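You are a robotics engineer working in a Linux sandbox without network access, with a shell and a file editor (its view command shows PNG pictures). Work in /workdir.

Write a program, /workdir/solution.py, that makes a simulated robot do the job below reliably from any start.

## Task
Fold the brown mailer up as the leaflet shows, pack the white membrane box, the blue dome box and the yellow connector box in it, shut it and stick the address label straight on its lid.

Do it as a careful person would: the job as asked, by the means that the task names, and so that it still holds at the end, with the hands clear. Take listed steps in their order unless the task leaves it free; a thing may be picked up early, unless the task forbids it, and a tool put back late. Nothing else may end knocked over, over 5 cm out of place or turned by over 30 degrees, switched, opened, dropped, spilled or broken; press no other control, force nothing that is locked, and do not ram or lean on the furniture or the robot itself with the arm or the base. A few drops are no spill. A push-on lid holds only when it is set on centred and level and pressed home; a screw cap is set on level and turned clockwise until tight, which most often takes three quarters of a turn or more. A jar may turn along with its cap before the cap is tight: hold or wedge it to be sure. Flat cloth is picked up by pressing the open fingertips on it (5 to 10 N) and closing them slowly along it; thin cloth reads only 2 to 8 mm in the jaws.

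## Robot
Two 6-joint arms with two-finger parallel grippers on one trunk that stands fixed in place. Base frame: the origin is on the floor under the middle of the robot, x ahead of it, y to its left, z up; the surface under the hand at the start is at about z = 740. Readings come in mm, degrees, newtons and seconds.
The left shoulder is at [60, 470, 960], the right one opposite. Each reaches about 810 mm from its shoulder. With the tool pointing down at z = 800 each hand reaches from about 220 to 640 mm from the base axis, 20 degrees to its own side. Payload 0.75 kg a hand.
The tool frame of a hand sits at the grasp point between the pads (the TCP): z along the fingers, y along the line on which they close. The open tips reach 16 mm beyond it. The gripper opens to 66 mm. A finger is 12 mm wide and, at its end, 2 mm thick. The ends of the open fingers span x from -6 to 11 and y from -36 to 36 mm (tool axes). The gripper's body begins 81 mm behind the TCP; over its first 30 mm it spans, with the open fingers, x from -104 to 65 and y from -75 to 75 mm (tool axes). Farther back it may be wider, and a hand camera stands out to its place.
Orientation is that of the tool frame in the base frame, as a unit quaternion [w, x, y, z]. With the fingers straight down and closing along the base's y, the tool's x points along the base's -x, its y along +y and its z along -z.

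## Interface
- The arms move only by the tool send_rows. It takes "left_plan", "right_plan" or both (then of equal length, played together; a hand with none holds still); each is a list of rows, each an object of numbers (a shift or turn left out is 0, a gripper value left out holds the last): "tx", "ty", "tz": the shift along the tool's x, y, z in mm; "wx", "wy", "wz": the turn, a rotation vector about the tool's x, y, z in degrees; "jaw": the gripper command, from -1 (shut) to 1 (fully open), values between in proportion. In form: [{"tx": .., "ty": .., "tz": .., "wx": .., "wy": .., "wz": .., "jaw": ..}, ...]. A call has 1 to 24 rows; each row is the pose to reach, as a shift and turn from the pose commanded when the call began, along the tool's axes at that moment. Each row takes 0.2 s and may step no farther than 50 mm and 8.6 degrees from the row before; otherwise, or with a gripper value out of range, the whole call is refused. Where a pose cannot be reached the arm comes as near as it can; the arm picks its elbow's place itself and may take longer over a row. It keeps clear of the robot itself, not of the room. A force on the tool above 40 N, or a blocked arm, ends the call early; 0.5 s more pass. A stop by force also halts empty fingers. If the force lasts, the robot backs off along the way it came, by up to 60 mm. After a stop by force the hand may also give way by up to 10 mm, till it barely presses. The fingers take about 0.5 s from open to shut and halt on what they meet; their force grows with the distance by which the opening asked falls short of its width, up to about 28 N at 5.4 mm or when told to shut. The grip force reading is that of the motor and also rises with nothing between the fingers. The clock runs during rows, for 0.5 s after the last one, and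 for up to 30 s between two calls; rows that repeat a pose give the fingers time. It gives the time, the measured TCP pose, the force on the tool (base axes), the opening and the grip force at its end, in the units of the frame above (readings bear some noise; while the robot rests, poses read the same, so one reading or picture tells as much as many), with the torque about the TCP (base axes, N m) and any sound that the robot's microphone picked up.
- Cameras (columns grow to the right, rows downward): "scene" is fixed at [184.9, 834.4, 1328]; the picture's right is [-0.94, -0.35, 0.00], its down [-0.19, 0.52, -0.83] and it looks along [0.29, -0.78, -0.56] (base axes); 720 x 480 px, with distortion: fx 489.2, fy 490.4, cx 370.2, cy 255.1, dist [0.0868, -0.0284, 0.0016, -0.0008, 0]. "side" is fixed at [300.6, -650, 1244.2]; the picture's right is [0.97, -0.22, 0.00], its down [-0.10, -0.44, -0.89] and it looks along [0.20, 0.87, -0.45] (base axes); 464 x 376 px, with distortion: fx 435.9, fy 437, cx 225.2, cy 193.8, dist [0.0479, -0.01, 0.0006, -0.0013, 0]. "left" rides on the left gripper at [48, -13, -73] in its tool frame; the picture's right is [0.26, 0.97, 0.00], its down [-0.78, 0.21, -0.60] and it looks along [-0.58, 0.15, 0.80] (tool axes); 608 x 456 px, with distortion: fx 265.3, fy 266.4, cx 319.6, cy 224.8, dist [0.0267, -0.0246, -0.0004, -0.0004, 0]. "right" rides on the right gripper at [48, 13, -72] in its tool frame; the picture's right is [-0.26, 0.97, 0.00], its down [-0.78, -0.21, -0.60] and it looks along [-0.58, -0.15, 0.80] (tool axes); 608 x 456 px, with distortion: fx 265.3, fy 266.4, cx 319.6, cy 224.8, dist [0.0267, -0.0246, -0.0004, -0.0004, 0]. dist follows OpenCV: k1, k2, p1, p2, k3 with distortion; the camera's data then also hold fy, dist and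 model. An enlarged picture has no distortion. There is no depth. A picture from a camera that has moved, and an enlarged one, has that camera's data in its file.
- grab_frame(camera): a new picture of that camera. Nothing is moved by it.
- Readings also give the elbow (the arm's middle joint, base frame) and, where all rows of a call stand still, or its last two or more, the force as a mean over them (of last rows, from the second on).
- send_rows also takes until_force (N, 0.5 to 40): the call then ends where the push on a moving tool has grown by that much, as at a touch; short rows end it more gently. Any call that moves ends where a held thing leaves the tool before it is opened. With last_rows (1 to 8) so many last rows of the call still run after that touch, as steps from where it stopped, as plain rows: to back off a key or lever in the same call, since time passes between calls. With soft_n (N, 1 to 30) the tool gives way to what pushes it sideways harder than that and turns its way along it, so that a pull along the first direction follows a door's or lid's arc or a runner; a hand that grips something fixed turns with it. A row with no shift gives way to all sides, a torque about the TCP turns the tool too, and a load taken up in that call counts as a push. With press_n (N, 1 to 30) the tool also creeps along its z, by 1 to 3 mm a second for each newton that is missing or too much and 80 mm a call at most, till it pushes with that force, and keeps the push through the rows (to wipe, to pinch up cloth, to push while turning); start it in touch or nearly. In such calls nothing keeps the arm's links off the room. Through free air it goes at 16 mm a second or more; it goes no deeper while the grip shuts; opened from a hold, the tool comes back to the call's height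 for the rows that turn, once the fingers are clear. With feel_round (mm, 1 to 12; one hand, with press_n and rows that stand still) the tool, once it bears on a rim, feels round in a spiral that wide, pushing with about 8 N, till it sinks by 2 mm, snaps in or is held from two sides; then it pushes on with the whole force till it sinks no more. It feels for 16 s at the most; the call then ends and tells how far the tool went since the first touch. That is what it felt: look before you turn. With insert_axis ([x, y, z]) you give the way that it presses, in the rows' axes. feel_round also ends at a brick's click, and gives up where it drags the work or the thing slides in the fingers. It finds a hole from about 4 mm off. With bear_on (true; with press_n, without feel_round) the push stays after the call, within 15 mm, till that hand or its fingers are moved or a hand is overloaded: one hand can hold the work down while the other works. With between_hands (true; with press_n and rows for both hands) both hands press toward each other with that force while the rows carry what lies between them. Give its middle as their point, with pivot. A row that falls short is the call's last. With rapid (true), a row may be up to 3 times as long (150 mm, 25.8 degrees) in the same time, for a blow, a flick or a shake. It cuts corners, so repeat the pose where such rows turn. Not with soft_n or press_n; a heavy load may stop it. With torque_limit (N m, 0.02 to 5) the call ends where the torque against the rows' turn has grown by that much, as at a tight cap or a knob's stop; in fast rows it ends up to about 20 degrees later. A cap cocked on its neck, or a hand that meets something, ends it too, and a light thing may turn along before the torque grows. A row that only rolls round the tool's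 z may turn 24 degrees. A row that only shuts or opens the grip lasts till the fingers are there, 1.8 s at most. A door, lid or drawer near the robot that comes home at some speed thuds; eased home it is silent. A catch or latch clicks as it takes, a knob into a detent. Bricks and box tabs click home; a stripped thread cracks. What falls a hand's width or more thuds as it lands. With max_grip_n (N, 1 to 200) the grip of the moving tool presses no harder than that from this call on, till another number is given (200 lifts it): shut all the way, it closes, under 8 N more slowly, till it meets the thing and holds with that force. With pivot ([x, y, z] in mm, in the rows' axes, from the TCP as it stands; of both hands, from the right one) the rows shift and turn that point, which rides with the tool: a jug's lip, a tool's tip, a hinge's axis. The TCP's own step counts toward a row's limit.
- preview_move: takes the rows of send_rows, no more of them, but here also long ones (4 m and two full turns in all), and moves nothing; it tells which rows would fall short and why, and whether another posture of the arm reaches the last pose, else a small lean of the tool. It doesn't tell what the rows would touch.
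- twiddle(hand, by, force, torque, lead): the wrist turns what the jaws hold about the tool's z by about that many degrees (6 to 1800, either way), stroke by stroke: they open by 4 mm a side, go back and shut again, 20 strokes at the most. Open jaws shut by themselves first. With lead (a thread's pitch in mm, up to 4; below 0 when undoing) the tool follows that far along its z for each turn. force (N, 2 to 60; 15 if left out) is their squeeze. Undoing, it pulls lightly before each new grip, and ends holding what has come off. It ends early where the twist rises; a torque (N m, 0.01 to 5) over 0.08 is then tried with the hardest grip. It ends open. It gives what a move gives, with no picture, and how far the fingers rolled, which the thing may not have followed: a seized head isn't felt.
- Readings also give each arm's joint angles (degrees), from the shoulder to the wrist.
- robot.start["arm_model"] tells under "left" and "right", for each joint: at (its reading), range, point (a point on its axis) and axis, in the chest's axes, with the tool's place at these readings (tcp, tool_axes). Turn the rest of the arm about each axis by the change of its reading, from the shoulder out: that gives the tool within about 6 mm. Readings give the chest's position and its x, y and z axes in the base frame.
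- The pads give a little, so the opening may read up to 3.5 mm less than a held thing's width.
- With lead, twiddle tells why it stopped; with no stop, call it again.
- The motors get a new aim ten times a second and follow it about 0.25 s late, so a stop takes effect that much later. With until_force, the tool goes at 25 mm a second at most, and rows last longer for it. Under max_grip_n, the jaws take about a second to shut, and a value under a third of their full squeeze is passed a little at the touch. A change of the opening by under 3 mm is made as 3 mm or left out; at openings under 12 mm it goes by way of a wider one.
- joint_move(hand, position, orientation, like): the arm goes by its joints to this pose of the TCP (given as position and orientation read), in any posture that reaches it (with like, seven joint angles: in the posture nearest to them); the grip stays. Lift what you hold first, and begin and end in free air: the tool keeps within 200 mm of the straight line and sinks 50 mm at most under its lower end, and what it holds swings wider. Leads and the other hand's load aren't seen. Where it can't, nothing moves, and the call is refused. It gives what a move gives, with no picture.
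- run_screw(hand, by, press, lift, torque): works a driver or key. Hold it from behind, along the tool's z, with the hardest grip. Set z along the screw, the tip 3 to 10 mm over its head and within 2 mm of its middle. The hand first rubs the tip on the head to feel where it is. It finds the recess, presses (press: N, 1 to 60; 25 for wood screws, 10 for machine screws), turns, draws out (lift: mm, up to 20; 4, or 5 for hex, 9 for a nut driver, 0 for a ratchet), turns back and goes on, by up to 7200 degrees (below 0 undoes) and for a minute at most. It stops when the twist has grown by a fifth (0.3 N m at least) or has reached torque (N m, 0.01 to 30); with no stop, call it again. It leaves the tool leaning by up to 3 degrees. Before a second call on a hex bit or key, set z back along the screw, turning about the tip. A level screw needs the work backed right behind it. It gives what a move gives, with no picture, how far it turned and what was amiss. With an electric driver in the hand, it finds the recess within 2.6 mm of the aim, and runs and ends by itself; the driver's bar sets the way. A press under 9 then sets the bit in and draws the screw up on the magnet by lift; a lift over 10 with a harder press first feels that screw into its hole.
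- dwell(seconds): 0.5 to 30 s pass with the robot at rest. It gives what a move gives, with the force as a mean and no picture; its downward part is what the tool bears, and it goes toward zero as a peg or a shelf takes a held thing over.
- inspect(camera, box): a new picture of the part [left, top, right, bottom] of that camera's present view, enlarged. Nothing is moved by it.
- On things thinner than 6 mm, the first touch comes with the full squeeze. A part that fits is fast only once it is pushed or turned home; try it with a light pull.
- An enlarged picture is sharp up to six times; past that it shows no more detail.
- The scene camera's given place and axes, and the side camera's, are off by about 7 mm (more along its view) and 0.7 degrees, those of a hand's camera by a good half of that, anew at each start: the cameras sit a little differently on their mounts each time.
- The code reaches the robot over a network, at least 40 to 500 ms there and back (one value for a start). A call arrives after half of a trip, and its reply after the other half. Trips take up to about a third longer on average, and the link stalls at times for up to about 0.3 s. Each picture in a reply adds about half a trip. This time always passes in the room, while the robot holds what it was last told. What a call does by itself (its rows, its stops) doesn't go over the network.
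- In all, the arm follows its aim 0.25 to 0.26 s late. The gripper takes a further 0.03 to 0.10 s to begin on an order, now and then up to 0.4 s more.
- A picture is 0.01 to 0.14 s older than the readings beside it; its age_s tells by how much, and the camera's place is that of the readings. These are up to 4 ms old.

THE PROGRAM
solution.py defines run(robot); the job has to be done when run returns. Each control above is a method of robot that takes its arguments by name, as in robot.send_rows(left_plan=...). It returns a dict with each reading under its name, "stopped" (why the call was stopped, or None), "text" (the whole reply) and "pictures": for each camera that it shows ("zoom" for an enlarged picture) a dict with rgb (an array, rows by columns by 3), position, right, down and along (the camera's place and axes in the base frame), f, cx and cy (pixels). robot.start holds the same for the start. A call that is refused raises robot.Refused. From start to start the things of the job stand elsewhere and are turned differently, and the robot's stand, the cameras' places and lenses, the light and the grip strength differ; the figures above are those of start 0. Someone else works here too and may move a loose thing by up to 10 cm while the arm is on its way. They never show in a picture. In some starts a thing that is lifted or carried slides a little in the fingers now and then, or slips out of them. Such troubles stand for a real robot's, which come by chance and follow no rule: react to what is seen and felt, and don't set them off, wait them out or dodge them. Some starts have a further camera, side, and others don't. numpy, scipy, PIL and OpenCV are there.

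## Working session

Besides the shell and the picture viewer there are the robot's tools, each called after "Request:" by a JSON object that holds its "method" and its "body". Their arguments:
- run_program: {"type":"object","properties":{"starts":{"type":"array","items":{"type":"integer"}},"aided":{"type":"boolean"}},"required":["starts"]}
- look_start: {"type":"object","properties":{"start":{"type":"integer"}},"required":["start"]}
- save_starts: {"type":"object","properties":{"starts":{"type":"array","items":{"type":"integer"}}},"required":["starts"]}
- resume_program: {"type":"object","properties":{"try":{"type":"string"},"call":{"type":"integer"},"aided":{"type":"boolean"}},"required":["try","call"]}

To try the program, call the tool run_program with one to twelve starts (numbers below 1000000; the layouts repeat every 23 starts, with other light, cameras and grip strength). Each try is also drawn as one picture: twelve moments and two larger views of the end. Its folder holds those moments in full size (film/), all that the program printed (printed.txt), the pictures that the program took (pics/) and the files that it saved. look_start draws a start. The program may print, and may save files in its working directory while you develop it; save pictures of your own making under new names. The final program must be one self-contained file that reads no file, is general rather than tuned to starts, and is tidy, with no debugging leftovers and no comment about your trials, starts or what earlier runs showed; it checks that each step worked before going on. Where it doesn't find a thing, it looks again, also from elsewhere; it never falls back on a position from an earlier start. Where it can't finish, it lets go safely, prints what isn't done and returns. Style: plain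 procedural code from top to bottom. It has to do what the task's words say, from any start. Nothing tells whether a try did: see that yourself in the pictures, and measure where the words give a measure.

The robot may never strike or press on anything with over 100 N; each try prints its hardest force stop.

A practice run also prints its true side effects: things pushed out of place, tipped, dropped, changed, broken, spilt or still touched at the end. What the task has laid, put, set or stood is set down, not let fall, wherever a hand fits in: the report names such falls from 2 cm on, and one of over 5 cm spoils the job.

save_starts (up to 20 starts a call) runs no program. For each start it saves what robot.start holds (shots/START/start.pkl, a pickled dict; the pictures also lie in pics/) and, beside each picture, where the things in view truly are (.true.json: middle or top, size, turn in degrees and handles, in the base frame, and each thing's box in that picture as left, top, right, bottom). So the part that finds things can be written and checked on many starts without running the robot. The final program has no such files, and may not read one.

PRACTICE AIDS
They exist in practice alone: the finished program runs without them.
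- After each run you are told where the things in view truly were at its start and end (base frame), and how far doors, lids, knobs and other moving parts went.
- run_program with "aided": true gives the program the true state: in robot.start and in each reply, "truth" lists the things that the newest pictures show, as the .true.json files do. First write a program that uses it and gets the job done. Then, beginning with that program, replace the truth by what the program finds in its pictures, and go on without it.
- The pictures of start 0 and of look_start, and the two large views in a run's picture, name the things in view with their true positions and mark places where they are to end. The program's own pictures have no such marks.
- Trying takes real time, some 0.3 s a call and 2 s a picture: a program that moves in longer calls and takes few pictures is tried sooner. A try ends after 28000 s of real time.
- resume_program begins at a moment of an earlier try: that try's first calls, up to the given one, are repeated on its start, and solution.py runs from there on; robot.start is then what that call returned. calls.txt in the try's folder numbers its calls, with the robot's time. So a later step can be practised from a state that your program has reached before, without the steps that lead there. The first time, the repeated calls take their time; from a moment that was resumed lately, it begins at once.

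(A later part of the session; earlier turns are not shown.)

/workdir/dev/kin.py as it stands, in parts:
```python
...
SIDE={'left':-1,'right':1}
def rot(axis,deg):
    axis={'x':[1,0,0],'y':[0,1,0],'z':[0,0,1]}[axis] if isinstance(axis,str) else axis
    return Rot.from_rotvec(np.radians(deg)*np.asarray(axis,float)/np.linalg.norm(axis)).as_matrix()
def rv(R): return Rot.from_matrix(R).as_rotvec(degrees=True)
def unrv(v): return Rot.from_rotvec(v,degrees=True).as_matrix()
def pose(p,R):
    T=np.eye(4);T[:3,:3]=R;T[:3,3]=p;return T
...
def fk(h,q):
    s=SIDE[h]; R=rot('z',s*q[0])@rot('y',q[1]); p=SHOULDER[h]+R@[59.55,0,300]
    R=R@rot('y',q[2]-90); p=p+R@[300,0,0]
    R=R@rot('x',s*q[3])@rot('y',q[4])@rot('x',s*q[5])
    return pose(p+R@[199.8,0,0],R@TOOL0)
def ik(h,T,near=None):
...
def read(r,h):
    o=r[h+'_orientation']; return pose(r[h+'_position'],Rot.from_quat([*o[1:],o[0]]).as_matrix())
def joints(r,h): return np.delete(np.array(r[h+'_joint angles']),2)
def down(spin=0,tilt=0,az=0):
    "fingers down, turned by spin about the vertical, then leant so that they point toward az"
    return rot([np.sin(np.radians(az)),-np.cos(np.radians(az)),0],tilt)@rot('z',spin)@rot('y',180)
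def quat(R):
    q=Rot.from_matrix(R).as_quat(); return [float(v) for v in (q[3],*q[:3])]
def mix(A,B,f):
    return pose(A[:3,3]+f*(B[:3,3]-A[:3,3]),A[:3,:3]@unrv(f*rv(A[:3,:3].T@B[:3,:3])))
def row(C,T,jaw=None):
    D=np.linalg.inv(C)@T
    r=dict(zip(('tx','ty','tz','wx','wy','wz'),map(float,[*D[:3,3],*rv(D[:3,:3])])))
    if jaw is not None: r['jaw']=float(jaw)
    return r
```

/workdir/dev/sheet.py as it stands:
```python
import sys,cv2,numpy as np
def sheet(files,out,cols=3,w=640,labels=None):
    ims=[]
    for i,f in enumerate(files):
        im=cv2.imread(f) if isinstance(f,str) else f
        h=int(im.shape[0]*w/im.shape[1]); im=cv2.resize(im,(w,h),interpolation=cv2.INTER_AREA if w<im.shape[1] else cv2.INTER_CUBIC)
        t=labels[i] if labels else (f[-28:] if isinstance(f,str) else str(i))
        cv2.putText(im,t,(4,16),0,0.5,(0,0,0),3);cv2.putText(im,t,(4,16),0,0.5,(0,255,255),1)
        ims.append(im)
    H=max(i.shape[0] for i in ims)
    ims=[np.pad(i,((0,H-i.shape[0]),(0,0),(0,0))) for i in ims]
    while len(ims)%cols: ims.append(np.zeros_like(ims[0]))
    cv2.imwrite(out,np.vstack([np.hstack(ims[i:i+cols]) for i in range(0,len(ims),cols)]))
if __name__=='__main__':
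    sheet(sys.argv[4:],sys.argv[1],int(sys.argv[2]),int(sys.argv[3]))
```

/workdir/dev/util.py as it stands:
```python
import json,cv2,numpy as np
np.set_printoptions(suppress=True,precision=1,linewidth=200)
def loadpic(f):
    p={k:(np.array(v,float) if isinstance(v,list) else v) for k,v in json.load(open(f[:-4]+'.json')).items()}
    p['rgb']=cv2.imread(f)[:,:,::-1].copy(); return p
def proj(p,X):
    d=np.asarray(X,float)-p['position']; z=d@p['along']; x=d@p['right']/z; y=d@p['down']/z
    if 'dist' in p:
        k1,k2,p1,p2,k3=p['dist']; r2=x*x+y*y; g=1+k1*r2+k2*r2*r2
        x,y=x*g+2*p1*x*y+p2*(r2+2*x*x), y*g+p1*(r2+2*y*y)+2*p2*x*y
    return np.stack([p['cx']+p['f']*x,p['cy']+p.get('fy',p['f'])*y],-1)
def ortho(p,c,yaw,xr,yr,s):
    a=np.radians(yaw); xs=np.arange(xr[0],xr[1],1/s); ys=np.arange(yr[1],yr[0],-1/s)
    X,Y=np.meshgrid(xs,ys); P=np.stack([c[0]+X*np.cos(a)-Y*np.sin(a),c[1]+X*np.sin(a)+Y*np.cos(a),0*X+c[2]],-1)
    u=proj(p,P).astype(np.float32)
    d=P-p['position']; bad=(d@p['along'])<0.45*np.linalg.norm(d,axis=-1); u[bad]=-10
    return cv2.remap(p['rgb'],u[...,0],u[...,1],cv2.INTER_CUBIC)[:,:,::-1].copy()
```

```bash
cd /workdir; cat > dev/flatfit.py <<'E'
from util import *
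from kin import *
from scipy.optimize import least_squares
from scipy.ndimage import map_coordinates
HALF=[(0,232.6),(57,232.6),(64,231),(72,225),(76,217),(77,211),(77,191),(82,191),(82,183.5),(121,169.5),(121,139.5),(113,126),(103,112),(94,104),(88,101),(82,100),(82,97.5),(89.8,97.5),(89.8,95),(108.5,94),(133.5,78.5),(133.5,55.5),(130,51),(142,49.7),(142,45.7),(195,42.7),(195,10),(198,8),(198,-8),(195,-10),(195,-42.7),(142,-45.7),(142,-49.7),(130,-51),(133.5,-55.5),(133.5,-79.5),(108.5,-94.5),(89.8,-95.5),(89.8,-97.5),(11,-97.5),(8,-90),(0,-86.5)]
OUT=np.array(HALF+[(-x,y) for x,y in HALF[-2:0:-1]],float)
def samples(step=6):
    P=[];N=[]
    for a,b in zip(OUT,np.roll(OUT,-1,0)):
        L=np.linalg.norm(b-a)
        if L<7: continue
        n=max(1,int((L-4)/step)); t=(b-a)/L
        for s in 2+(np.arange(n)+.5)/n*(L-4): P.append([*(a+s*t),1.0]);N.append([-t[1],t[0],0])
    for sx in (-1,1):
        for y in (-6,0,6):
            P+= [[sx*84,y,1],[sx*88.4,y,1]];N+=[[sx,0,0],[-sx,0,0]]
    return np.array(P),np.array(N)
def campose(p): return pose(p['position'],Rot.from_matrix(np.c_[p['right'],p['down'],p['along']]).as_matrix())
def withpose(p,T): return {**p,'position':T[:3,3],'right':T[:3,0],'down':T[:3,1],'along':T[:3,2]}
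def brown(rgb):
    f=cv2.GaussianBlur(rgb.astype(np.float32),(0,0),0.8); s=f.sum(2)+30
    return (f[...,0]-f[...,2])/s-2*np.maximum(0,(2*f[...,1]-f[...,0]-f[...,2])/s-0.08), f.max(2)
def fit(p,M,T0=None,ranges=(45,30,20,12,6,4,3)):
    P,N=samples(); P=P@M[:3,:3].T+M[:3,3]; N=N@M[:3,:3].T
    B,V=brown(p['rgb']); dark=cv2.dilate(cv2.morphologyEx((V<55).astype(np.uint8),cv2.MORPH_OPEN,np.ones((5,5))),np.ones((5,5))).astype(np.float32)
    T0=campose(p) if T0 is None else T0; x=np.zeros(6)
    cam=lambda x: withpose(p,T0@pose(x[:3],unrv(x[3:])))
    for r in ranges:
        c=cam(x); u=proj(c,P); t=proj(c,P+np.cross(N,[0,0,1]))-u; n=np.c_[-t[:,1],t[:,0]]; n/=np.linalg.norm(n,axis=1)[:,None]; n*=np.sign(((proj(c,P+N)-u)*n).sum(1))[:,None]
        s=np.arange(-r-2,r+2.1,.5); g=u[:,None]+s[None,:,None]*n[:,None]
        b=map_coordinates(B,[g[...,1],g[...,0]],order=1,cval=np.nan); d=map_coordinates(dark,[g[...,1],g[...,0]],order=1,cval=1)
        b[d>0.2]=np.nan
        e=np.nan_to_num(b[:,:-6]-b[:,6:],nan=0); k=e.argmax(1); dd=P-c['position']; ok=(e.max(1)>0.07)&(dd@c['along']>0.5*np.linalg.norm(dd,axis=1))
        w=np.maximum(e-0.6*e.max(1)[:,None],0)*(abs(np.arange(e.shape[1])[None]-k[:,None])<8); off=(w*s[3:-3]).sum(1)/(w.sum(1)+1e-9)
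        tg=u+off[:,None]*n
        f=lambda x: np.r_[((proj(cam(x),P[ok])-tg[ok])*n[ok]).sum(1),x[:3]/15*r/6,x[3:]/6*r/6]
        res=least_squares(f,x,loss='cauchy',f_scale=r/5); x=res.x
    return campose(cam(x)),ok.sum(),np.median(abs(res.fun[:-6])) if ok.any() else 99,cam(x)
def draw(p,M):
    im=p['rgb'][:,:,::-1].copy(); P,N=samples(4); P=P@M[:3,:3].T+M[:3,3]
    for u in proj(p,P):
        if abs(u).max()<2000: cv2.circle(im,(int(u[0]*16),int(u[1]*16)),14,(0,0,255),-1,cv2.LINE_AA,4)
    return im
E
cat > tmp/an1.py <<'E'
import sys,pickle; sys.path.insert(0,'/workdir/dev')
from flatfit import *
from sheet import sheet
np.set_printoptions(suppress=True,precision=1,linewidth=220,floatmode='fixed',sign=' ')
out={}
for s in (14,12,18):
    st,log=pickle.load(open(f'/workdir/runs/006_start{s}/log.pkl','rb'))
    m=[t for t in st['truth'] if t['name']=='brown mailer'][0]; M=pose(np.array(m['centre'])+[0,0,.4],rot('z',m['yaw']))
    ims=[];out[s]=[]
    for l in log:
        if 'pic' not in l: continue
        h=l['h']; p=l['pic']; C,n,e,c=fit(p,M); C0=campose(p); T=read(l['r2'],h)
        Tt=C@np.linalg.inv(C0)@T; q=joints(l['r2'],h)
        if s!=18: print(s,h[0],n,'%.2f'%e,q,'dp',Tt[:3,3]-T[:3,3],'rot(tool)',rv(T[:3,:3].T@Tt[:3,:3]),'rot(w)',rv(Tt[:3,:3]@T[:3,:3].T))
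        ims.append(draw(c,M)); out[s].append(dict(h=h,T=T,Tt=Tt,n=n,e=e,q=q,qc=ik(h,l['cmd'],q),qf=ik(h,l['frm'],q),q0=joints(l['r'],h),C=C,C0=C0,F=l['r2'][h+'_contact_force']))
    if s==14: sheet(ims[::2],'tmp/a.png',4,480)
pickle.dump(out,open('tmp/cal.pkl','wb'))
for o in out[14]: print(o['h'][0],o['qc']-o['qf'],o['q0']-o['qc'],o['q']-o['qc'],o['F'])
E
python3 tmp/an1.py
```

```text
14 l 72 0.19 [52.7 56.6 36.1 -0.3 81.0 92.6] dp [ 2.1  2.2  2.1] rot(tool) [-0.3 -4.1  1.6] rot(w) [ 3.0 -3.1 -1.1]
14 l 82 0.14 [ 53.8  39.3  73.2   6.2  55.7  59.0] dp [ 2.5  0.7  0.4] rot(tool) [-2.2 -2.7  3.4] rot(w) [ 2.7 -3.1 -2.7]
14 l 150 0.18 [ 76.8  43.8  60.5 -27.0  78.6  77.4] dp [ 4.5 -4.1  9.6] rot(tool) [-0.7 -4.3  1.6] rot(w) [ 1.1 -4.1 -1.9]
14 l 119 0.16 [ 38.3  23.4  93.4  25.7  60.9 -17.9] dp [ 1.7 -1.1 -2.7] rot(tool) [-3.9  1.9  2.9] rot(w) [ 3.6 -2.4 -2.9]
14 l 95 0.18 [ 36.9  31.5  84.5  37.7  54.5  31.0] dp [-2.1  0.5 -6.1] rot(tool) [-3.9 -1.0  3.3] rot(w) [ 3.6 -2.0 -3.1]
14 l 79 0.13 [ 35.0  34.9  93.1  54.0  40.9 -26.3] dp [-4.9 -3.6 -4.3] rot(tool) [-2.3  2.3  4.0] rot(w) [ 3.0 -1.6 -3.9]
14 l 114 0.10 [ 75.3  22.5  98.8 -34.1  59.7  27.1] dp [  4.4 -10.7   7.8] rot(tool) [-3.4 -2.2  2.9] rot(w) [ 1.0 -3.8 -3.1]
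14 l 86 0.14 [ 73.1  33.8  94.7 -53.7  50.4 -29.2] dp [ -4.1 -14.0   6.6] rot(tool) [-3.5  1.3  3.1] rot(w) [ 0.7 -3.4 -3.4]
14 l 86 0.10 [ 61.2  30.5  90.2 -16.8  47.3 -43.4] dp [-0.9 -8.6  3.6] rot(tool) [-2.4  2.0  3.7] rot(w) [ 1.8 -3.4 -3.0]
14 l 84 0.10 [ 40.1  35.9  77.9  19.9  60.5   7.6] dp [ 2.2 -0.7 -2.4] rot(tool) [-4.0  0.1  3.1] rot(w) [ 3.4 -2.4 -2.8]
14 l 94 0.13 [ 61.7  38.8  62.7 -12.9  77.9 -36.9] dp [ 2.2 -6.6  4.0] rot(tool) [-3.5  2.5  1.7] rot(w) [ 2.2 -3.8 -1.7]
14 l 91 0.14 [ 53.5  29.5  89.7 -13.5  47.5 -62.7] dp [-0.5 -8.1  3.9] rot(tool) [-1.2  2.7  3.8] rot(w) [ 2.5 -2.8 -3.0]
14 r 87 0.12 [ 65.4  40.8  66.0 -13.9  69.9  78.8] dp [10.0 -4.0 -4.7] rot(tool) [ 2.6 -0.3  1.1] rot(w) [-2.3  0.1 -1.7]
14 r 74 0.22 [ 51.0  45.0  64.1   1.7  68.5   0.6] dp [ 2.3 -0.5 -4.9] rot(tool) [ 1.2  2.2  1.2] rot(w) [-2.4  0.6 -1.2]
14 r 78 0.15 [ 49.4  45.2  66.2   0.3  55.2 -57.8] dp [-0.9 -2.2 -6.3] rot(tool) [-1.1  1.8  1.0] rot(w) [-1.8  0.8 -1.2]
14 r 94 0.18 [ 40.7  40.6  63.9  14.3  74.0   6.5] dp [ 1.0  1.2 -5.1] rot(tool) [ 1.6  2.0  1.3] rot(w) [-2.5  1.2 -0.8]
14 r 88 0.12 [58.3 37.6 64.1 -9.3 73.3 31.4] dp [ 5.5 -0.6 -5.7] rot(tool) [ 2.2  1.5  1.3] rot(w) [-2.3  0.2 -1.7]
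14 r 109 0.20 [ 44.7  17.5 106.9  17.2  34.5 -56.2] dp [-1.7  3.6 -6.6] rot(tool) [-1.1  1.7  0.8] rot(w) [-1.5  1.4 -0.5]
14 r 69 0.25 [ 69.4  36.7  85.0 -45.1  49.0 -50.7] dp [ 6.7 -3.7 -3.7] rot(tool) [-1.4  1.8  0.8] rot(w) [-1.2 -0.7 -2.0]
14 r 93 0.20 [ 50.5  49.4  48.4  -0.7  82.3 -51.7] dp [-0.5 -2.7 -5.0] rot(tool) [-0.8  1.9  1.3] rot(w) [-2.0  0.3 -1.3]
14 r 103 0.21 [ 73.9  47.0  61.9 -29.4  67.7  89.5] dp [13.2 -2.5 -2.3] rot(tool) [ 2.7 -0.6  1.2] rot(w) [-1.9 -0.4 -2.3]
14 r 93 0.18 [ 76.8  45.2  66.7 -34.9  74.4 100.0] dp [13.5 -3.4 -0.9] rot(tool) [ 2.3 -1.0  1.2] rot(w) [-1.5 -0.8 -2.2]
14 r 65 0.17 [53.2 48.2 58.5 -5.9 69.9  3.1] dp [ 3.8 -2.2 -6.0] rot(tool) [ 1.2  1.8  1.1] rot(w) [-2.0  0.1 -1.3]
14 r 103 0.15 [63.1 50.9 38.2 -9.2 89.8 77.5] dp [ 8.3 -5.0 -4.9] rot(tool) [ 2.5 -0.3  1.4] rot(w) [-2.3  0.3 -1.7]
12 l 120 0.14 [ 67.3  22.6 104.3 -34.3  46.6  21.6] dp [ 8.1 -4.4 -2.7] rot(tool) [-0.5  0.5 -3.3] rot(w) [-0.9 -0.2  3.3]
12 l 85 0.16 [ 52.4  38.8  71.8   6.5  56.7  57.0] dp [ 3.0  1.7 -6.6] rot(tool) [-0.8  0.7 -2.9] rot(w) [ 0.5  1.4  2.6]
12 l 155 0.15 [ 75.2  43.4  61.3 -27.4  77.7  76.3] dp [ 7.1  5.9 -1.6] rot(tool) [-0.2  0.5 -3.1] rot(w) [-1.1  0.1  2.9]
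12 l 117 0.16 [ 37.0  24.8  91.0  25.3  62.2 -18.4] dp [ 3.8 -4.6 -7.1] rot(tool) [-0.5  1.0 -2.9] rot(w) [ 1.5  1.3  2.3]
12 l 88 0.18 [ 35.6  33.0  82.2  37.3  56.1  30.2] dp [ 0.3 -1.8 -8.8] rot(tool) [-0.9  1.0 -2.8] rot(w) [ 0.9  2.5  1.6]
12 l 75 0.13 [ 33.6  36.3  90.5  52.8  42.3 -25.3] dp [ 3.0 -6.3 -5.8] rot(tool) [-0.2  1.1 -2.8] rot(w) [ 0.6  2.5  1.5]
12 l 127 0.14 [ 73.5  22.8  98.9 -34.3  58.8  25.7] dp [ 9.0 -2.9 -3.0] rot(tool) [-0.4  0.3 -3.2] rot(w) [-1.2 -0.5  3.0]
12 l 81 0.22 [ 71.1  34.0  94.3 -53.5  49.4 -30.9] dp [ 3.9 -6.2 -3.4] rot(tool) [-0.6  0.4 -3.4] rot(w) [-2.3 -0.6  2.5]
12 l 85 0.09 [ 59.4  31.2  89.3 -15.8  47.0 -45.6] dp [ 3.0 -6.8 -4.6] rot(tool) [-0.3  0.4 -3.0] rot(w) [-0.6 -0.2  2.9]
12 l 85 0.12 [ 38.8  37.2  75.3  19.5  62.2   6.8] dp [ 2.9 -2.1 -7.9] rot(tool) [-0.5  0.8 -2.8] rot(w) [ 1.0  1.3  2.4]
12 l 96 0.13 [ 60.3  39.8  61.1 -12.7  78.4 -38.6] dp [ 2.8 -4.9 -6.2] rot(tool) [-0.4  0.5 -3.1] rot(w) [-0.2 -0.8  3.0]
12 l 102 0.10 [ 52.1  29.9  88.6 -12.9  47.8 -64.8] dp [ 1.9 -7.6 -5.5] rot(tool) [-0.2  0.4 -3.0] rot(w) [-0.6 -0.1  3.0]
12 r 104 0.12 [ 64.0  43.0  62.0 -13.6  71.4  77.2] dp [-7.1  7.2  7.2] rot(tool) [-1.0 -2.3 -4.6] rot(w) [-0.5 -2.3  4.7]
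12 r 88 0.12 [50.1 47.6 59.3  1.7 70.7 -0.3] dp [-2.9  4.0  5.9] rot(tool) [ 2.3 -1.3 -4.5] rot(w) [-0.5 -2.8  4.4]
12 r 73 0.13 [ 48.6  47.7  61.4   0.6  57.7 -58.9] dp [-2.1  4.3  6.9] rot(tool) [ 2.0  0.9 -5.0] rot(w) [-0.9 -3.0  4.5]
12 r 93 0.12 [ 40.1  44.0  57.8  14.2  77.2   6.6] dp [-2.9  2.0  3.4] rot(tool) [ 2.3 -1.5 -4.2] rot(w) [-0.7 -3.3  3.8]
12 r 101 0.13 [57.1 40.6 59.2 -9.1 75.0 30.3] dp [-4.4  6.1  6.5] rot(tool) [ 1.2 -2.3 -4.2] rot(w) [-0.7 -2.5  4.2]
12 r 63 0.97 [ 43.9  19.6 104.0  17.1  35.6 -57.0] dp [-15.3  25.9   3.5] rot(tool) [ 4.3 10.6 -8.7] rot(w) [-11.8  -6.7   4.8]
12 r 69 0.23 [ 68.2  37.9  82.7 -44.7  48.9 -52.3] dp [-9.7 12.4 10.4] rot(tool) [ 2.0  0.4 -5.1] rot(w) [-1.8 -1.9  4.8]
12 r 101 0.14 [ 49.6  53.0  41.8  -0.6  85.0 -52.5] dp [-0.3  5.0  6.0] rot(tool) [ 2.4  1.1 -4.0] rot(w) [-0.6 -2.6  4.0]
12 r 136 0.16 [ 72.6  49.1  57.7 -28.9  69.1  87.5] dp [-9.5  8.2  7.6] rot(tool) [-1.7 -2.2 -4.5] rot(w) [-0.8 -2.2  4.8]
12 r 119 0.13 [ 75.4  46.8  63.5 -34.6  75.0  98.0] dp [-9.3 10.2  6.8] rot(tool) [-2.1 -2.1 -4.3] rot(w) [-1.0 -1.7  4.8]
12 r 69 0.13 [52.3 51.0 53.4 -5.7 72.3  1.7] dp [-2.8  4.1  6.2] rot(tool) [ 2.1 -1.6 -4.5] rot(w) [-0.5 -2.6  4.5]
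12 r 75 0.13 [53.7 51.2 50.8 -4.1 77.1 32.5] dp [-4.7  5.5  5.9] rot(tool) [ 1.3 -2.4 -4.3] rot(w) [-0.6 -2.6  4.3]
l [ 25.3  62.6 -84.1  -0.5  14.3  65.4] [ 0.0 -0.2  2.1  0.3 -1.0 -0.2] [ 0.0  0.1  1.5  0.2 -0.8 -0.2] [-4.9, 6.5, -0.3]
l [  1.2 -19.1  38.4   6.7 -26.2 -34.1] [-0.1  2.1 -0.1 -0.1  0.3  0.4] [-0.1  2.0  0.2  0.0  0.1  0.3] [3.5, -5.0, -1.0]
l [ 22.8   6.3 -13.6 -33.8  23.5  18.8] [ 0.2  0.1  1.2  0.7 -0.6 -0.1] [ 0.1  0.2  1.1  0.6 -0.4 -0.1] [-1.6, 5.6, -0.4]
l [-38.2 -20.6  33.1  53.2 -17.9 -95.1] [-0.2  0.2  1.0 -0.2 -0.4 -0.3] [-0.2  0.3  0.9  0.1 -0.2 -0.3] [-3.7, 2.0, -0.9]
l [-1.7  8.1 -8.6 12.3 -7.0 48.5] [ 0.1  0.4  0.6 -0.5  0.5  0.2] [ 0.1  0.4  0.6 -0.2  0.3  0.1] [-2.3, 1.6, 0.8]
l [ -2.0   3.4   9.1  16.4 -13.5 -57.3] [ 0.2  0.3  0.1 -0.5  0.2  0.3] [ 0.2  0.4  0.1 -0.3  0.2  0.1] [-0.2, -0.8, 1.2]
l [ 40.5 -13.0   5.1 -88.4  19.2  53.6] [-0.0  1.0  0.7  0.3 -0.5 -0.1] [-0.0  1.0  0.7  0.0 -0.3 -0.1] [0.5, 1.3, -0.6]
l [ -2.5  11.8  -4.1 -19.4  -9.9 -56.9] [ 0.3  0.4  0.7 -0.1  0.4  0.5] [ 0.3  0.5  0.7 -0.2  0.3  0.5] [-0.3, 1.1, 1.3]
l [-11.6  -4.7  -4.6  37.1  -2.8 -13.8] [ 0.0  1.9  0.9 -0.5  0.0  0.1] [ 0.0  1.8  0.8 -0.3  0.0  0.1] [0.4, -0.1, -1.9]
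l [-21.1   6.7 -12.1  36.3  13.3  51.4] [ 0.0  0.4  0.7 -0.1 -0.1 -0.3] [ 0.0  0.5  0.6  0.1 -0.1 -0.3] [-3.6, 1.2, -0.1]
l [ 21.7   2.8 -15.2 -32.8  17.4 -45.0] [-0.2  0.6  0.6  0.3 -0.0  0.2] [-0.1  0.6  0.6  0.1 -0.1  0.2] [0.7, -1.8, 1.1]
l [ -8.2 -10.7  27.6  -0.2 -30.7 -26.0] [-0.1  2.1 -0.3 -0.3  0.7  0.4] [-0.1  1.9  0.0 -0.3  0.2  0.4] [3.5, -3.8, -0.7]
r [ 37.7  46.5 -53.5 -14.2   2.6  51.4] [ 0.3  0.4  1.1  0.4 -0.2 -0.1] [ 0.3  0.5  0.8  0.3 -0.2 -0.0] [-2.0, -3.3, -0.3]
r [-14.2   4.2  -1.8  16.0  -1.4 -78.6] [ 0.1  0.4  0.9 -0.2 -0.1  0.4] [ 0.1  0.5  0.7 -0.1 -0.1  0.4] [-3.2, -3.8, -0.5]
r [ -1.6  -0.4   2.8  -1.3 -13.6 -58.2] [ 0.1  1.1  0.0 -0.2  0.2  0.2] [ 0.1  1.1  0.0 -0.2  0.2  0.2] [1.6, 1.2, 0.3]
r [-8.7 -5.5 -2.5 14.3 19.2 64.6] [ 0.1  2.1  0.1 -0.5 -0.3 -0.2] [ 0.1  2.0  0.2 -0.5 -0.2 -0.2] [5.0, 4.1, -0.9]
r [ 17.4  -2.0  -0.6 -24.3  -0.8  25.1] [ 0.3  1.1  1.3  0.5 -0.2 -0.4] [ 0.3  1.0  1.0  0.2 -0.0 -0.3] [-1.9, -3.1, -1.7]
r [-13.4 -20.8  44.0  27.2 -39.2 -88.5] [ 0.0  1.7 -0.3 -0.7  0.4  0.5] [ 0.0  1.7 -0.2 -0.5  0.3  0.5] [3.4, 2.9, -0.9]
r [ 24.8  20.5 -22.8 -63.2  14.9   6.1] [-0.0  0.3  0.9  0.6 -0.2 -0.1] [-0.0  0.4  0.8  0.4 -0.1 -0.1] [-2.4, -3.6, 0.8]
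r [-18.8  12.4 -36.2  45.0  33.0  -0.8] [-0.1  0.7  0.5 -0.2  0.1 -0.3] [-0.1  0.7  0.4 -0.2  0.2 -0.2] [-2.7, -3.8, -0.6]
r [ 23.3  -1.9  12.5 -29.0 -13.8 140.9] [ 0.1  0.2  1.5  0.2 -0.7  0.1] [ 0.0  0.3  1.4  0.1 -0.6  0.1] [-1.5, -6.2, 0.6]
r [ 2.8 -3.7  6.1 -5.6  6.6 10.8] [ 0.1  2.2 -0.1  0.3 -0.4 -0.2] [ 0.1  2.2  0.0  0.2 -0.4 -0.2] [1.5, 6.6, -2.7]
r [-23.5   4.9  -9.2  29.1  -4.5 -97.2] [-0.0  0.3  1.2 -0.1 -0.5  0.1] [-0.0  0.4  1.0  0.1 -0.4  0.1] [-3.9, -4.6, 0.8]
r [  9.9   2.7 -20.4  -3.3  19.8  75.0] [-0.0  0.3  1.3  0.1 -0.4 -0.5] [-0.0  0.3  1.1  0.1 -0.3 -0.5] [-3.0, -8.3, 0.1]
```

View /workdir/tmp/a.png

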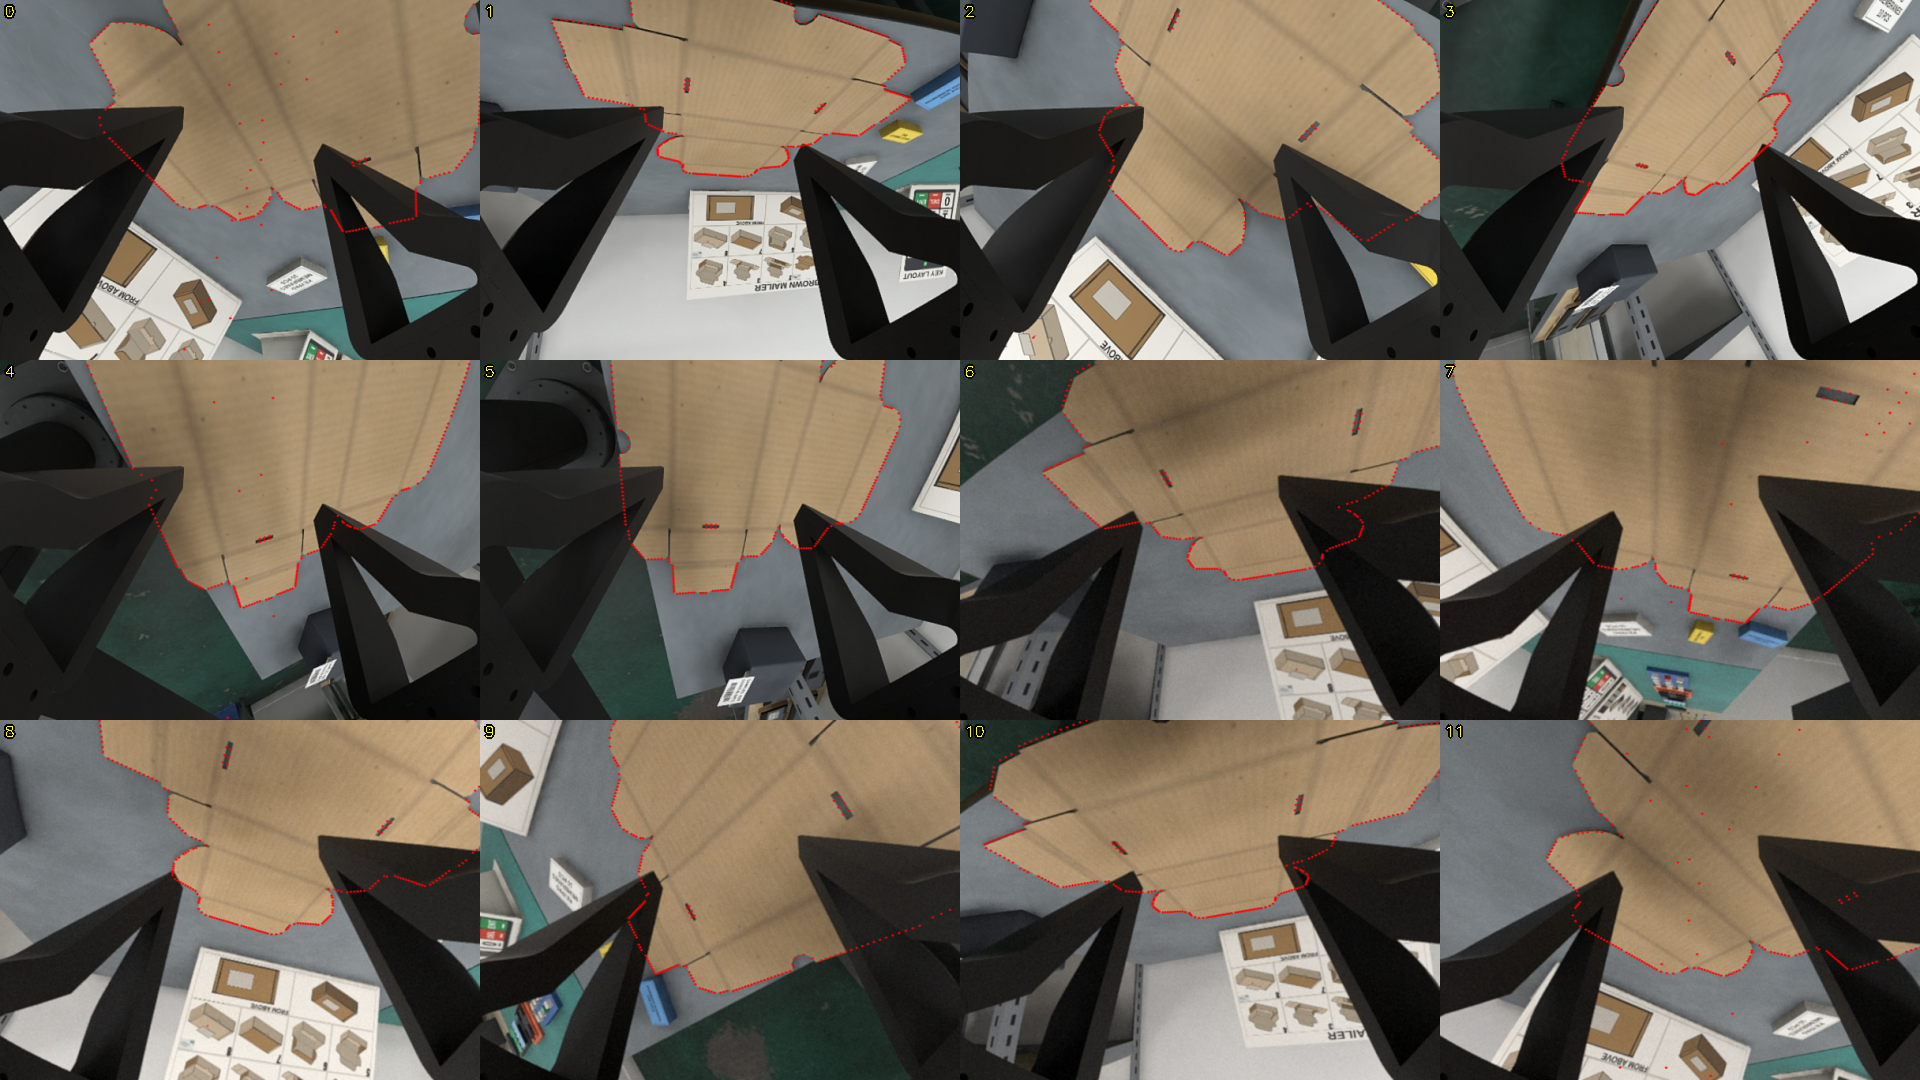

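```bash
cd /workdir; cat > tmp/an2.py <<'E'
import sys,pickle; sys.path.insert(0,'/workdir/dev')
from flatfit import *
np.set_printoptions(suppress=True,precision=2,linewidth=220,floatmode='fixed',sign=' ')
out=pickle.load(open('tmp/cal.pkl','rb'))
def grav(h,q):
    def U(q):
        s=SIDE[h]; R=rot('y',q[1]); e=R@[59.55,0,300]; R=R@rot('y',q[2]-90); w=e+R@[300,0,0]
        R=R@rot('x',s*q[3])@rot('y',q[4])@rot('x',s*q[5]); g=w+R@[85,0,10]
        return 9.81e-3*(0.8*0.7*e[2]+0.75*(0.4*e[2]+0.6*w[2])+0.85*g[2])
    return np.array([-(U(q+d)-U(q-d))/np.radians(.2) for d in np.eye(6)*.1])
for name,use in (('off',(1,0,0,0)),('off+sag',(1,1,0,0)),('off+sag+lash',(1,1,1,0)),('off+sag+dirlash',(1,1,0,1))):
  print(name)
  for s in out:
    for h in SIDE:
        D=[o for o in out[s] if o['h']==h and o['e']<0.4]
        G=[grav(h,o['q']) for o in D]
        def f(x):
            r=[]
            for o,g in zip(D,G):
                q=o['q']; qt=q+x[:6]+use[1]*x[12:18]*g+use[2]*x[18:24]*np.tanh(g/0.03)+use[3]*x[18:24]*np.sign(o['qc']-o['qf'])
                C=pose([x[24],x[25],x[27]],rot('z',x[26]))@fk(h,qt)@np.linalg.inv(fk(h,q))@o['C0']@pose(x[6:9],unrv(x[9:12]))
                Tt=C@np.linalg.inv(o['C0'])@o['T']
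                r+=[*(Tt@[0,0,80,1]-o['Tt']@[0,0,80,1])[:3],*(3*rv(Tt[:3,:3]@o['Tt'][:3,:3].T))]
            return np.r_[r,x[:6]/10,x[6:9]/6,x[9:12]/.6,x[12:24]/3,x[24:26],x[26],x[27]]
        R=least_squares(f,np.zeros(28)); r=R.fun[:6*len(D)].reshape(-1,6);x=R.x
        print(s,h[0],len(D),'rms %.2f mm %.2f deg'%(np.sqrt((r[:,:3]**2).sum(1).mean()),np.sqrt((r[:,3:]**2).sum(1).mean())/3),'off',x[:6],'cam',x[6:12],*(['sag',x[13:18]] if use[1] else []),*(['lash',x[18:24]] if use[2] or use[3] else []))
print(G[0])
E
python3 tmp/an2.py
```

```text
off
14 l 12 rms 0.62 mm 0.23 deg off [ 1.27  0.19 -0.29 -4.22  0.44  0.49] cam [-0.47  3.82  1.44 -0.11  0.18  0.13]
14 r 12 rms 1.03 mm 0.23 deg off [-0.57  0.30 -0.41 -0.76  2.25  1.43] cam [ 4.04 -1.11  5.49 -0.07 -0.26 -0.23]
12 l 12 rms 0.80 mm 0.25 deg off [ 0.23 -0.21  0.01 -0.18  0.48  3.49] cam [ 1.94  0.44  9.91  0.28  0.36  0.24]
12 r 11 rms 0.74 mm 0.23 deg off [ 1.44  0.20 -0.29 -2.36 -1.22 -2.68] cam [-1.51  2.00 -5.40  0.02  0.02  0.00]
18 l 12 rms 0.72 mm 0.27 deg off [ 0.39 -0.06 -0.42  0.93 -0.67  0.48] cam [ 0.53 -0.81  1.19  0.32 -0.01  0.00]
18 r 12 rms 0.98 mm 0.34 deg off [-0.06  0.25  0.22 -2.97  1.37  5.53] cam [ 1.30 -1.51 -2.16  0.13  0.25  0.19]
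off+sag
14 l 12 rms 0.62 mm 0.21 deg off [ 1.29  0.19  0.01 -4.22  0.50  0.48] cam [-0.44  3.57  1.88 -0.13  0.18  0.13] sag [-0.00 -0.10  0.31  0.23  0.64]
14 r 12 rms 1.00 mm 0.23 deg off [-0.59  0.42 -1.06 -0.73  2.23  1.41] cam [ 4.10 -1.09  5.49 -0.10 -0.27 -0.24] sag [-0.01  0.18  0.04  0.24  0.61]
12 l 12 rms 0.77 mm 0.18 deg off [ 0.14 -0.47 -0.55 -0.22  0.44  3.58] cam [  1.74   0.26  10.16   0.28   0.33   0.22] sag [ 0.00  0.25  0.58 -0.24 -0.81]
12 r 11 rms 0.75 mm 0.23 deg off [ 1.45  0.07  0.07 -2.38 -1.20 -2.67] cam [-1.53  1.90 -5.24  0.02  0.02  0.01] sag [ 0.01 -0.10  0.07  0.07  0.15]
18 l 12 rms 0.74 mm 0.21 deg off [ 0.29  0.03 -2.01  0.97 -0.83  0.47] cam [ 0.33 -0.97  1.39  0.35  0.01  0.01] sag [-0.04  0.53  0.25  0.14 -0.91]
18 r 12 rms 0.98 mm 0.33 deg off [-0.05  0.13  0.45 -2.98  1.38  5.54] cam [ 1.30 -1.49 -2.22  0.15  0.26  0.20] sag [ 0.01 -0.06 -0.02 -0.24  1.26]
off+sag+lash
14 l 12 rms 0.63 mm 0.20 deg off [ 1.30  0.15 -0.04 -4.25  0.52  0.50] cam [-0.44  3.50  2.01 -0.13  0.17  0.13] sag [ 0.00 -0.09  0.32  0.72  0.08] lash [ 0.00  0.01 -0.00  0.02 -0.07  0.09]
14 r 12 rms 1.00 mm 0.23 deg off [-0.59  0.38 -0.91 -0.72  2.24  1.42] cam [ 4.10 -1.12  5.56 -0.11 -0.27 -0.25] sag [-0.01  0.15 -0.01  0.25  0.04] lash [-0.00  0.03 -0.08  0.02  0.02  0.19]
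12 l 12 rms 0.69 mm 0.20 deg off [ 0.12 -0.37 -0.64 -0.25  0.36  3.64] cam [ 1.76  0.41  9.82  0.30  0.32  0.21] sag [-0.01  0.33  0.48  0.27 -0.02] lash [ 0.00 -0.03 -0.06 -0.01 -0.11 -0.15]
12 r 11 rms 0.75 mm 0.22 deg off [ 1.46  0.01  0.22 -2.36 -1.18 -2.68] cam [-1.56  1.88 -5.12 -0.00  0.01  0.00] sag [ 0.02 -0.16 -0.12  0.09  0.01] lash [ 0.00  0.00  0.02  0.05  0.03  0.07]
18 l 12 rms 0.73 mm 0.21 deg off [ 0.27  0.13 -2.02  0.95 -0.90  0.50] cam [ 0.31 -0.83  1.07  0.37  0.00  0.01] sag [-0.05  0.61 -0.16  0.31  0.03] lash [-0.00  0.01 -0.18  0.06 -0.08 -0.16]
18 r 12 rms 0.97 mm 0.29 deg off [-0.01  0.06  0.92 -2.98  1.42  5.57] cam [ 1.15 -1.60 -1.84  0.12  0.26  0.20] sag [ 0.02 -0.24 -0.26 -1.26 -0.05] lash [ 0.00  0.01  0.08  0.09  0.20  0.30]
off+sag+dirlash
14 l 12 rms 0.62 mm 0.21 deg off [ 1.29  0.15  0.16 -4.24  0.49  0.50] cam [-0.42  3.56  2.01 -0.12  0.17  0.13] sag [-0.00 -0.13  0.26  0.28  0.62] lash [ 0.01 -0.00 -0.02 -0.01  0.00 -0.03]
14 r 12 rms 0.94 mm 0.23 deg off [-0.58  0.22 -0.71 -0.70  2.26  1.38] cam [ 4.20 -1.20  5.86 -0.10 -0.27 -0.25] sag [ 0.01  0.07 -0.17  0.49  0.68] lash [ 0.02 -0.02 -0.01 -0.04  0.02 -0.00]
12 l 12 rms 0.76 mm 0.17 deg off [ 0.13 -0.29 -0.92 -0.20  0.42  3.57] cam [ 1.75  0.34  9.94  0.27  0.34  0.23] sag [-0.02  0.35  0.39 -0.37 -0.70] lash [-0.01  0.00 -0.01 -0.05 -0.04 -0.06]
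12 r 11 rms 0.66 mm 0.24 deg off [ 1.47 -0.14  0.72 -2.35 -1.08 -2.72] cam [-1.38  1.45 -4.10 -0.00  0.01  0.00] sag [ 0.02 -0.27  0.10  0.37  0.15] lash [ 0.05 -0.02 -0.01  0.01 -0.01  0.02]
18 l 12 rms 0.72 mm 0.19 deg off [ 0.26  0.31 -3.02  1.01 -0.84  0.41] cam [ 0.17 -0.94  1.30  0.36  0.02  0.02] sag [-0.07  0.80  0.28 -0.05 -0.69] lash [-0.02  0.03  0.02  0.01 -0.03 -0.03]
18 r 12 rms 0.94 mm 0.32 deg off [-0.05  0.12  0.36 -3.00  1.36  5.57] cam [ 1.28 -1.39 -2.22  0.15  0.28  0.21] sag [ 0.01 -0.03 -0.03  0.03  1.48] lash [-0.01 -0.03  0.01 -0.03  0.03 -0.05]
[-0.00  5.98  3.41 -0.18  0.23 -0.01]
```

```bash
cd /workdir
cat > tmp/an3.py <<'E'
import sys,pickle; sys.path.insert(0,'/workdir/dev')
from flatfit import *
np.set_printoptions(suppress=True,precision=2,linewidth=220,floatmode='fixed',sign=' ')
def feats(h,q):
    def U(q):
        s=SIDE[h]; R=rot('y',q[1]); e=R@[59.55,0,300]; R=R@rot('y',q[2]-90); w=R@[300,0,0]
        R=R@rot('x',s*q[3])@rot('y',q[4])@rot('x',s*q[5]); g=R@[100,0,0]; k=R@[0,0,100]
        return 1e-3*np.array([e[2],w[2],g[2],k[2]])
    return np.array([-(U(q+d)-U(q-d))/np.radians(.2) for d in np.eye(6)*.1])
def jac(h,q):
    T=fk(h,q);J=[]
    for d in np.eye(6)*.01:
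        U=fk(h,q+d);J.append(np.r_[(U[:3,3]-T[:3,3])/1000,np.radians(rv(U[:3,:3]@T[:3,:3].T))]/np.radians(.01))
    return np.array(J)
for s in (14,12,18):
    st,log=pickle.load(open(f'/workdir/runs/006_start{s}/log.pkl','rb'))
    D=[]
    for l in log:
        h=l['h']; r=l['r']; q=joints(r,h); qc=ik(h,l['cmd'],q); qp=ik(h,mix(l['frm'],l['cmd'],1-1/l['n']),q)
        tau=jac(h,q)@np.r_[r[h+'_contact_force'],r[h+'_moment']]
        D.append((q-qc,qc-qp,feats(h,q),tau))
    E=np.array([d[0] for d in D]);V=np.array([d[1] for d in D]);F=np.array([d[2] for d in D]);TA=np.array([d[3] for d in D])
    for j in range(6):
        A=np.c_[F[:,j],np.tanh(V[:,j]/0.3)]; x=np.linalg.solve(A.T@A+1e-4*np.eye(5),A.T@E[:,j])
        B=np.c_[F[:,j],TA[:,j]]; y=np.linalg.solve(B.T@B+1e-4*np.eye(5),B.T@E[:,j])
        print(s,j,x,'res %.2f of %.2f'%((A@x-E[:,j]).std(),E[:,j].std()),y,'res %.2f'%((B@y-E[:,j]).std()))
    if s==14:
        for j in (0,1,2):
            o=np.argsort(V[:,j]); print(V[o,j]);print(E[o,j]);print(TA[o,j])
E
python3 tmp/an3.py
```

```text
14 0 [ 0.00  0.00  0.00  0.00  0.00] res 0.16 of 0.16 [ 0.00  0.00  0.00  0.00 -0.11] res 0.15
14 1 [ 3.05  0.75  4.22  3.08 -0.80] res 0.32 of 0.73 [-4.27  6.32 12.37 -1.49 -0.00] res 0.70
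14 2 [ 0.00  2.62 -1.54 -2.92 -0.53] res 0.29 of 0.60 [ 0.00  2.69 -0.60 -4.04  0.39] res 0.30
14 3 [ 0.00  0.00  1.70  0.80 -0.28] res 0.19 of 0.37 [ 0.00  0.00  7.98  1.84  0.07] res 0.23
14 4 [ 0.00  0.00 -1.07  0.87 -0.39] res 0.22 of 0.40 [ 0.00  0.00  8.23 -0.88 -0.14] res 0.37
14 5 [ 0.00  0.00  0.00 -0.31 -0.17] res 0.21 of 0.27 [ 0.00  0.00  0.00 -3.11 -3.89] res 0.25
[-6.50 -5.97 -3.24 -3.07 -2.83 -2.50 -2.50 -2.30 -1.70 -1.62 -1.05 -0.56 -0.53 -0.44  0.07  0.16  1.03  1.38  1.60  1.63  1.96  2.08  2.71  4.25  4.83  5.84]
[-0.21 -0.25 -0.06  0.39 -0.13  0.04  0.04 -0.05  0.01  0.11  0.11  0.21  0.29  0.12  0.09 -0.13 -0.04  0.09  0.02  0.12 -0.18 -0.02  0.26  0.18 -0.01  0.26]
[ 0.18  0.52  0.27  0.16 -0.12  0.08  0.03 -0.03  0.48 -0.05 -0.61 -0.33 -0.52  0.34  0.79  0.42 -0.64  0.73  0.17 -0.38 -0.18 -0.38 -0.51 -0.42 -0.14 -0.03]
[-3.73 -2.57 -2.55 -1.99 -1.71 -1.14 -0.92 -0.61 -0.08  0.01  0.25  0.65  0.83  0.90  1.04  1.10  1.39  1.47  1.55  2.13  2.61  2.81  2.83  2.95  8.10 11.79]
[ 1.16  2.07  2.13  1.36  2.24  1.73  2.11  1.93  0.56  1.14  0.40  0.98  1.15  0.36  0.37  0.30  0.34  0.22  0.41  0.19  0.34  0.05  0.75  0.28  0.38 -0.17]
[-0.26  0.18 -0.09  0.45 -0.04  0.10  0.23  1.02 -0.24 -0.47  0.43  0.58  1.16 -0.09 -0.02 -1.07  0.83  0.66  0.64  0.75  0.07  0.53  0.83  0.78  0.51  0.22]
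[-20.70 -12.34  -6.16  -5.22  -4.64  -4.32  -3.30  -2.36  -2.28  -2.07  -1.58  -0.92  -0.80  -0.78  -0.27  -0.15   0.06   0.32   0.69   1.19   1.33   2.82   3.16   3.53   5.24   7.61]
[ 2.12  1.10  0.49  1.20  1.24  1.33  1.45  0.89  1.31  0.89  1.03  0.60  0.93  0.67  0.63  0.69  0.73  0.01  0.08 -0.07  0.11 -0.10 -0.26  0.13 -0.06 -0.25]
[ 1.03  1.50  1.89  1.79  1.29  1.88  1.72  1.06  1.43  1.71  1.61  0.83  0.50  0.74  0.15  0.87  1.26 -0.68 -1.43 -0.61 -0.71 -1.44 -1.33 -1.51 -1.12 -1.58]
12 0 [ 0.00  0.00  0.00  0.00 -0.03] res 0.13 of 0.13 [ 0.00  0.00  0.00  0.00 -0.03] res 0.13
12 1 [ 2.48  0.67 10.11  3.12 -0.73] res 0.43 of 0.73 [-3.21  5.69  7.84 -2.02  0.04] res 0.72
12 2 [ 0.00  2.44 -3.54 -1.49 -0.62] res 0.32 of 0.65 [ 0.00  2.43 -2.21 -1.43  0.46] res 0.28
12 3 [ 0.00  0.00  2.95  0.91 -0.30] res 0.17 of 0.41 [ 0.00  0.00 10.25  1.71 -0.11] res 0.23
12 4 [ 0.00  0.00  0.44 -0.09 -0.35] res 0.26 of 0.40 [ 0.00  0.00  6.95 -1.05 -0.23] res 0.33
12 5 [ 0.00  0.00  0.00  0.13 -0.22] res 0.22 of 0.31 [ 0.00  0.00  0.00 -3.33 -3.45] res 0.29
18 0 [ 0.00  0.00  0.00  0.00 -0.08] res 0.27 of 0.28 [ 0.00  0.00  0.00  0.00  0.02] res 0.28
18 1 [ 3.92  2.15  0.81 -4.40 -0.91] res 0.36 of 0.88 [ -1.37   5.77 -15.49  -3.92   0.53] res 0.78
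18 2 [ 0.00  1.20 -6.87  4.25 -0.60] res 0.39 of 0.68 [  0.00   1.47 -10.35   3.37   0.48] res 0.41
18 3 [ 0.00  0.00  5.01  0.22 -0.22] res 0.17 of 0.37 [ 0.00  0.00 10.43  0.17 -0.37] res 0.23
18 4 [ 0.00  0.00  2.35  0.32 -0.36] res 0.36 of 0.51 [ 0.00  0.00 15.61 -0.54 -0.17] res 0.46
18 5 [ 0.00  0.00  0.00  1.13 -0.14] res 0.30 of 0.33 [ 0.00  0.00 -0.00  0.58  3.11] res 0.31
```

```bash
cd /workdir; cat > solution.py <<'E'
import sys,pickle,time
sys.path.insert(0,'/workdir/dev')
from kin import *
np.set_printoptions(suppress=True,precision=2,linewidth=220,floatmode='fixed',sign=' ')
def run(robot):
    f=open('out.txt','w')
    cmd={};q0={}
    for h in SIDE:
        T=pose([380,-SIDE[h]*130,830],down(SIDE[h]*90,30,SIDE[h]*(90 if h=='left' else 50)))
        r=robot.joint_move(hand=h,position=list(T[:3,3]),orientation=quat(T[:3,:3])); cmd[h]=T; q0[h]=ik(h,T)
    def step(d,n=1):
        kw={}
        for h in SIDE:
            T=fk(h,q0[h]+d*(np.array([1,1,-1,1,1,1]) if h=='left' else 1)); kw[h+'_plan']=[row(cmd[h],mix(cmd[h],T,(i+1)/n)) for i in range(n)]; cmd[h]=T
        r=robot.send_rows(**kw)
        print('%.1f %5.2f'%(r['t'],d),*[ik(h,read(r,h))-ik(h,cmd[h]) for h in SIDE],joints(r,'right')-ik('right',cmd['right']),r['right_contact_force'],file=f)
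    for d in [0,0,.5,1,1.5,2,2.5,3,3,3,3,2.5,2,1.5,1,.5,0,-.5,-1,-1,-1,-1]: step(d)
    step(3,8);step(3);step(-1,8);step(-1);step(3,2);step(3);step(-1,2);step(-1);step(-1,20);step(-1,20)
E
```

```text
(no output)
```

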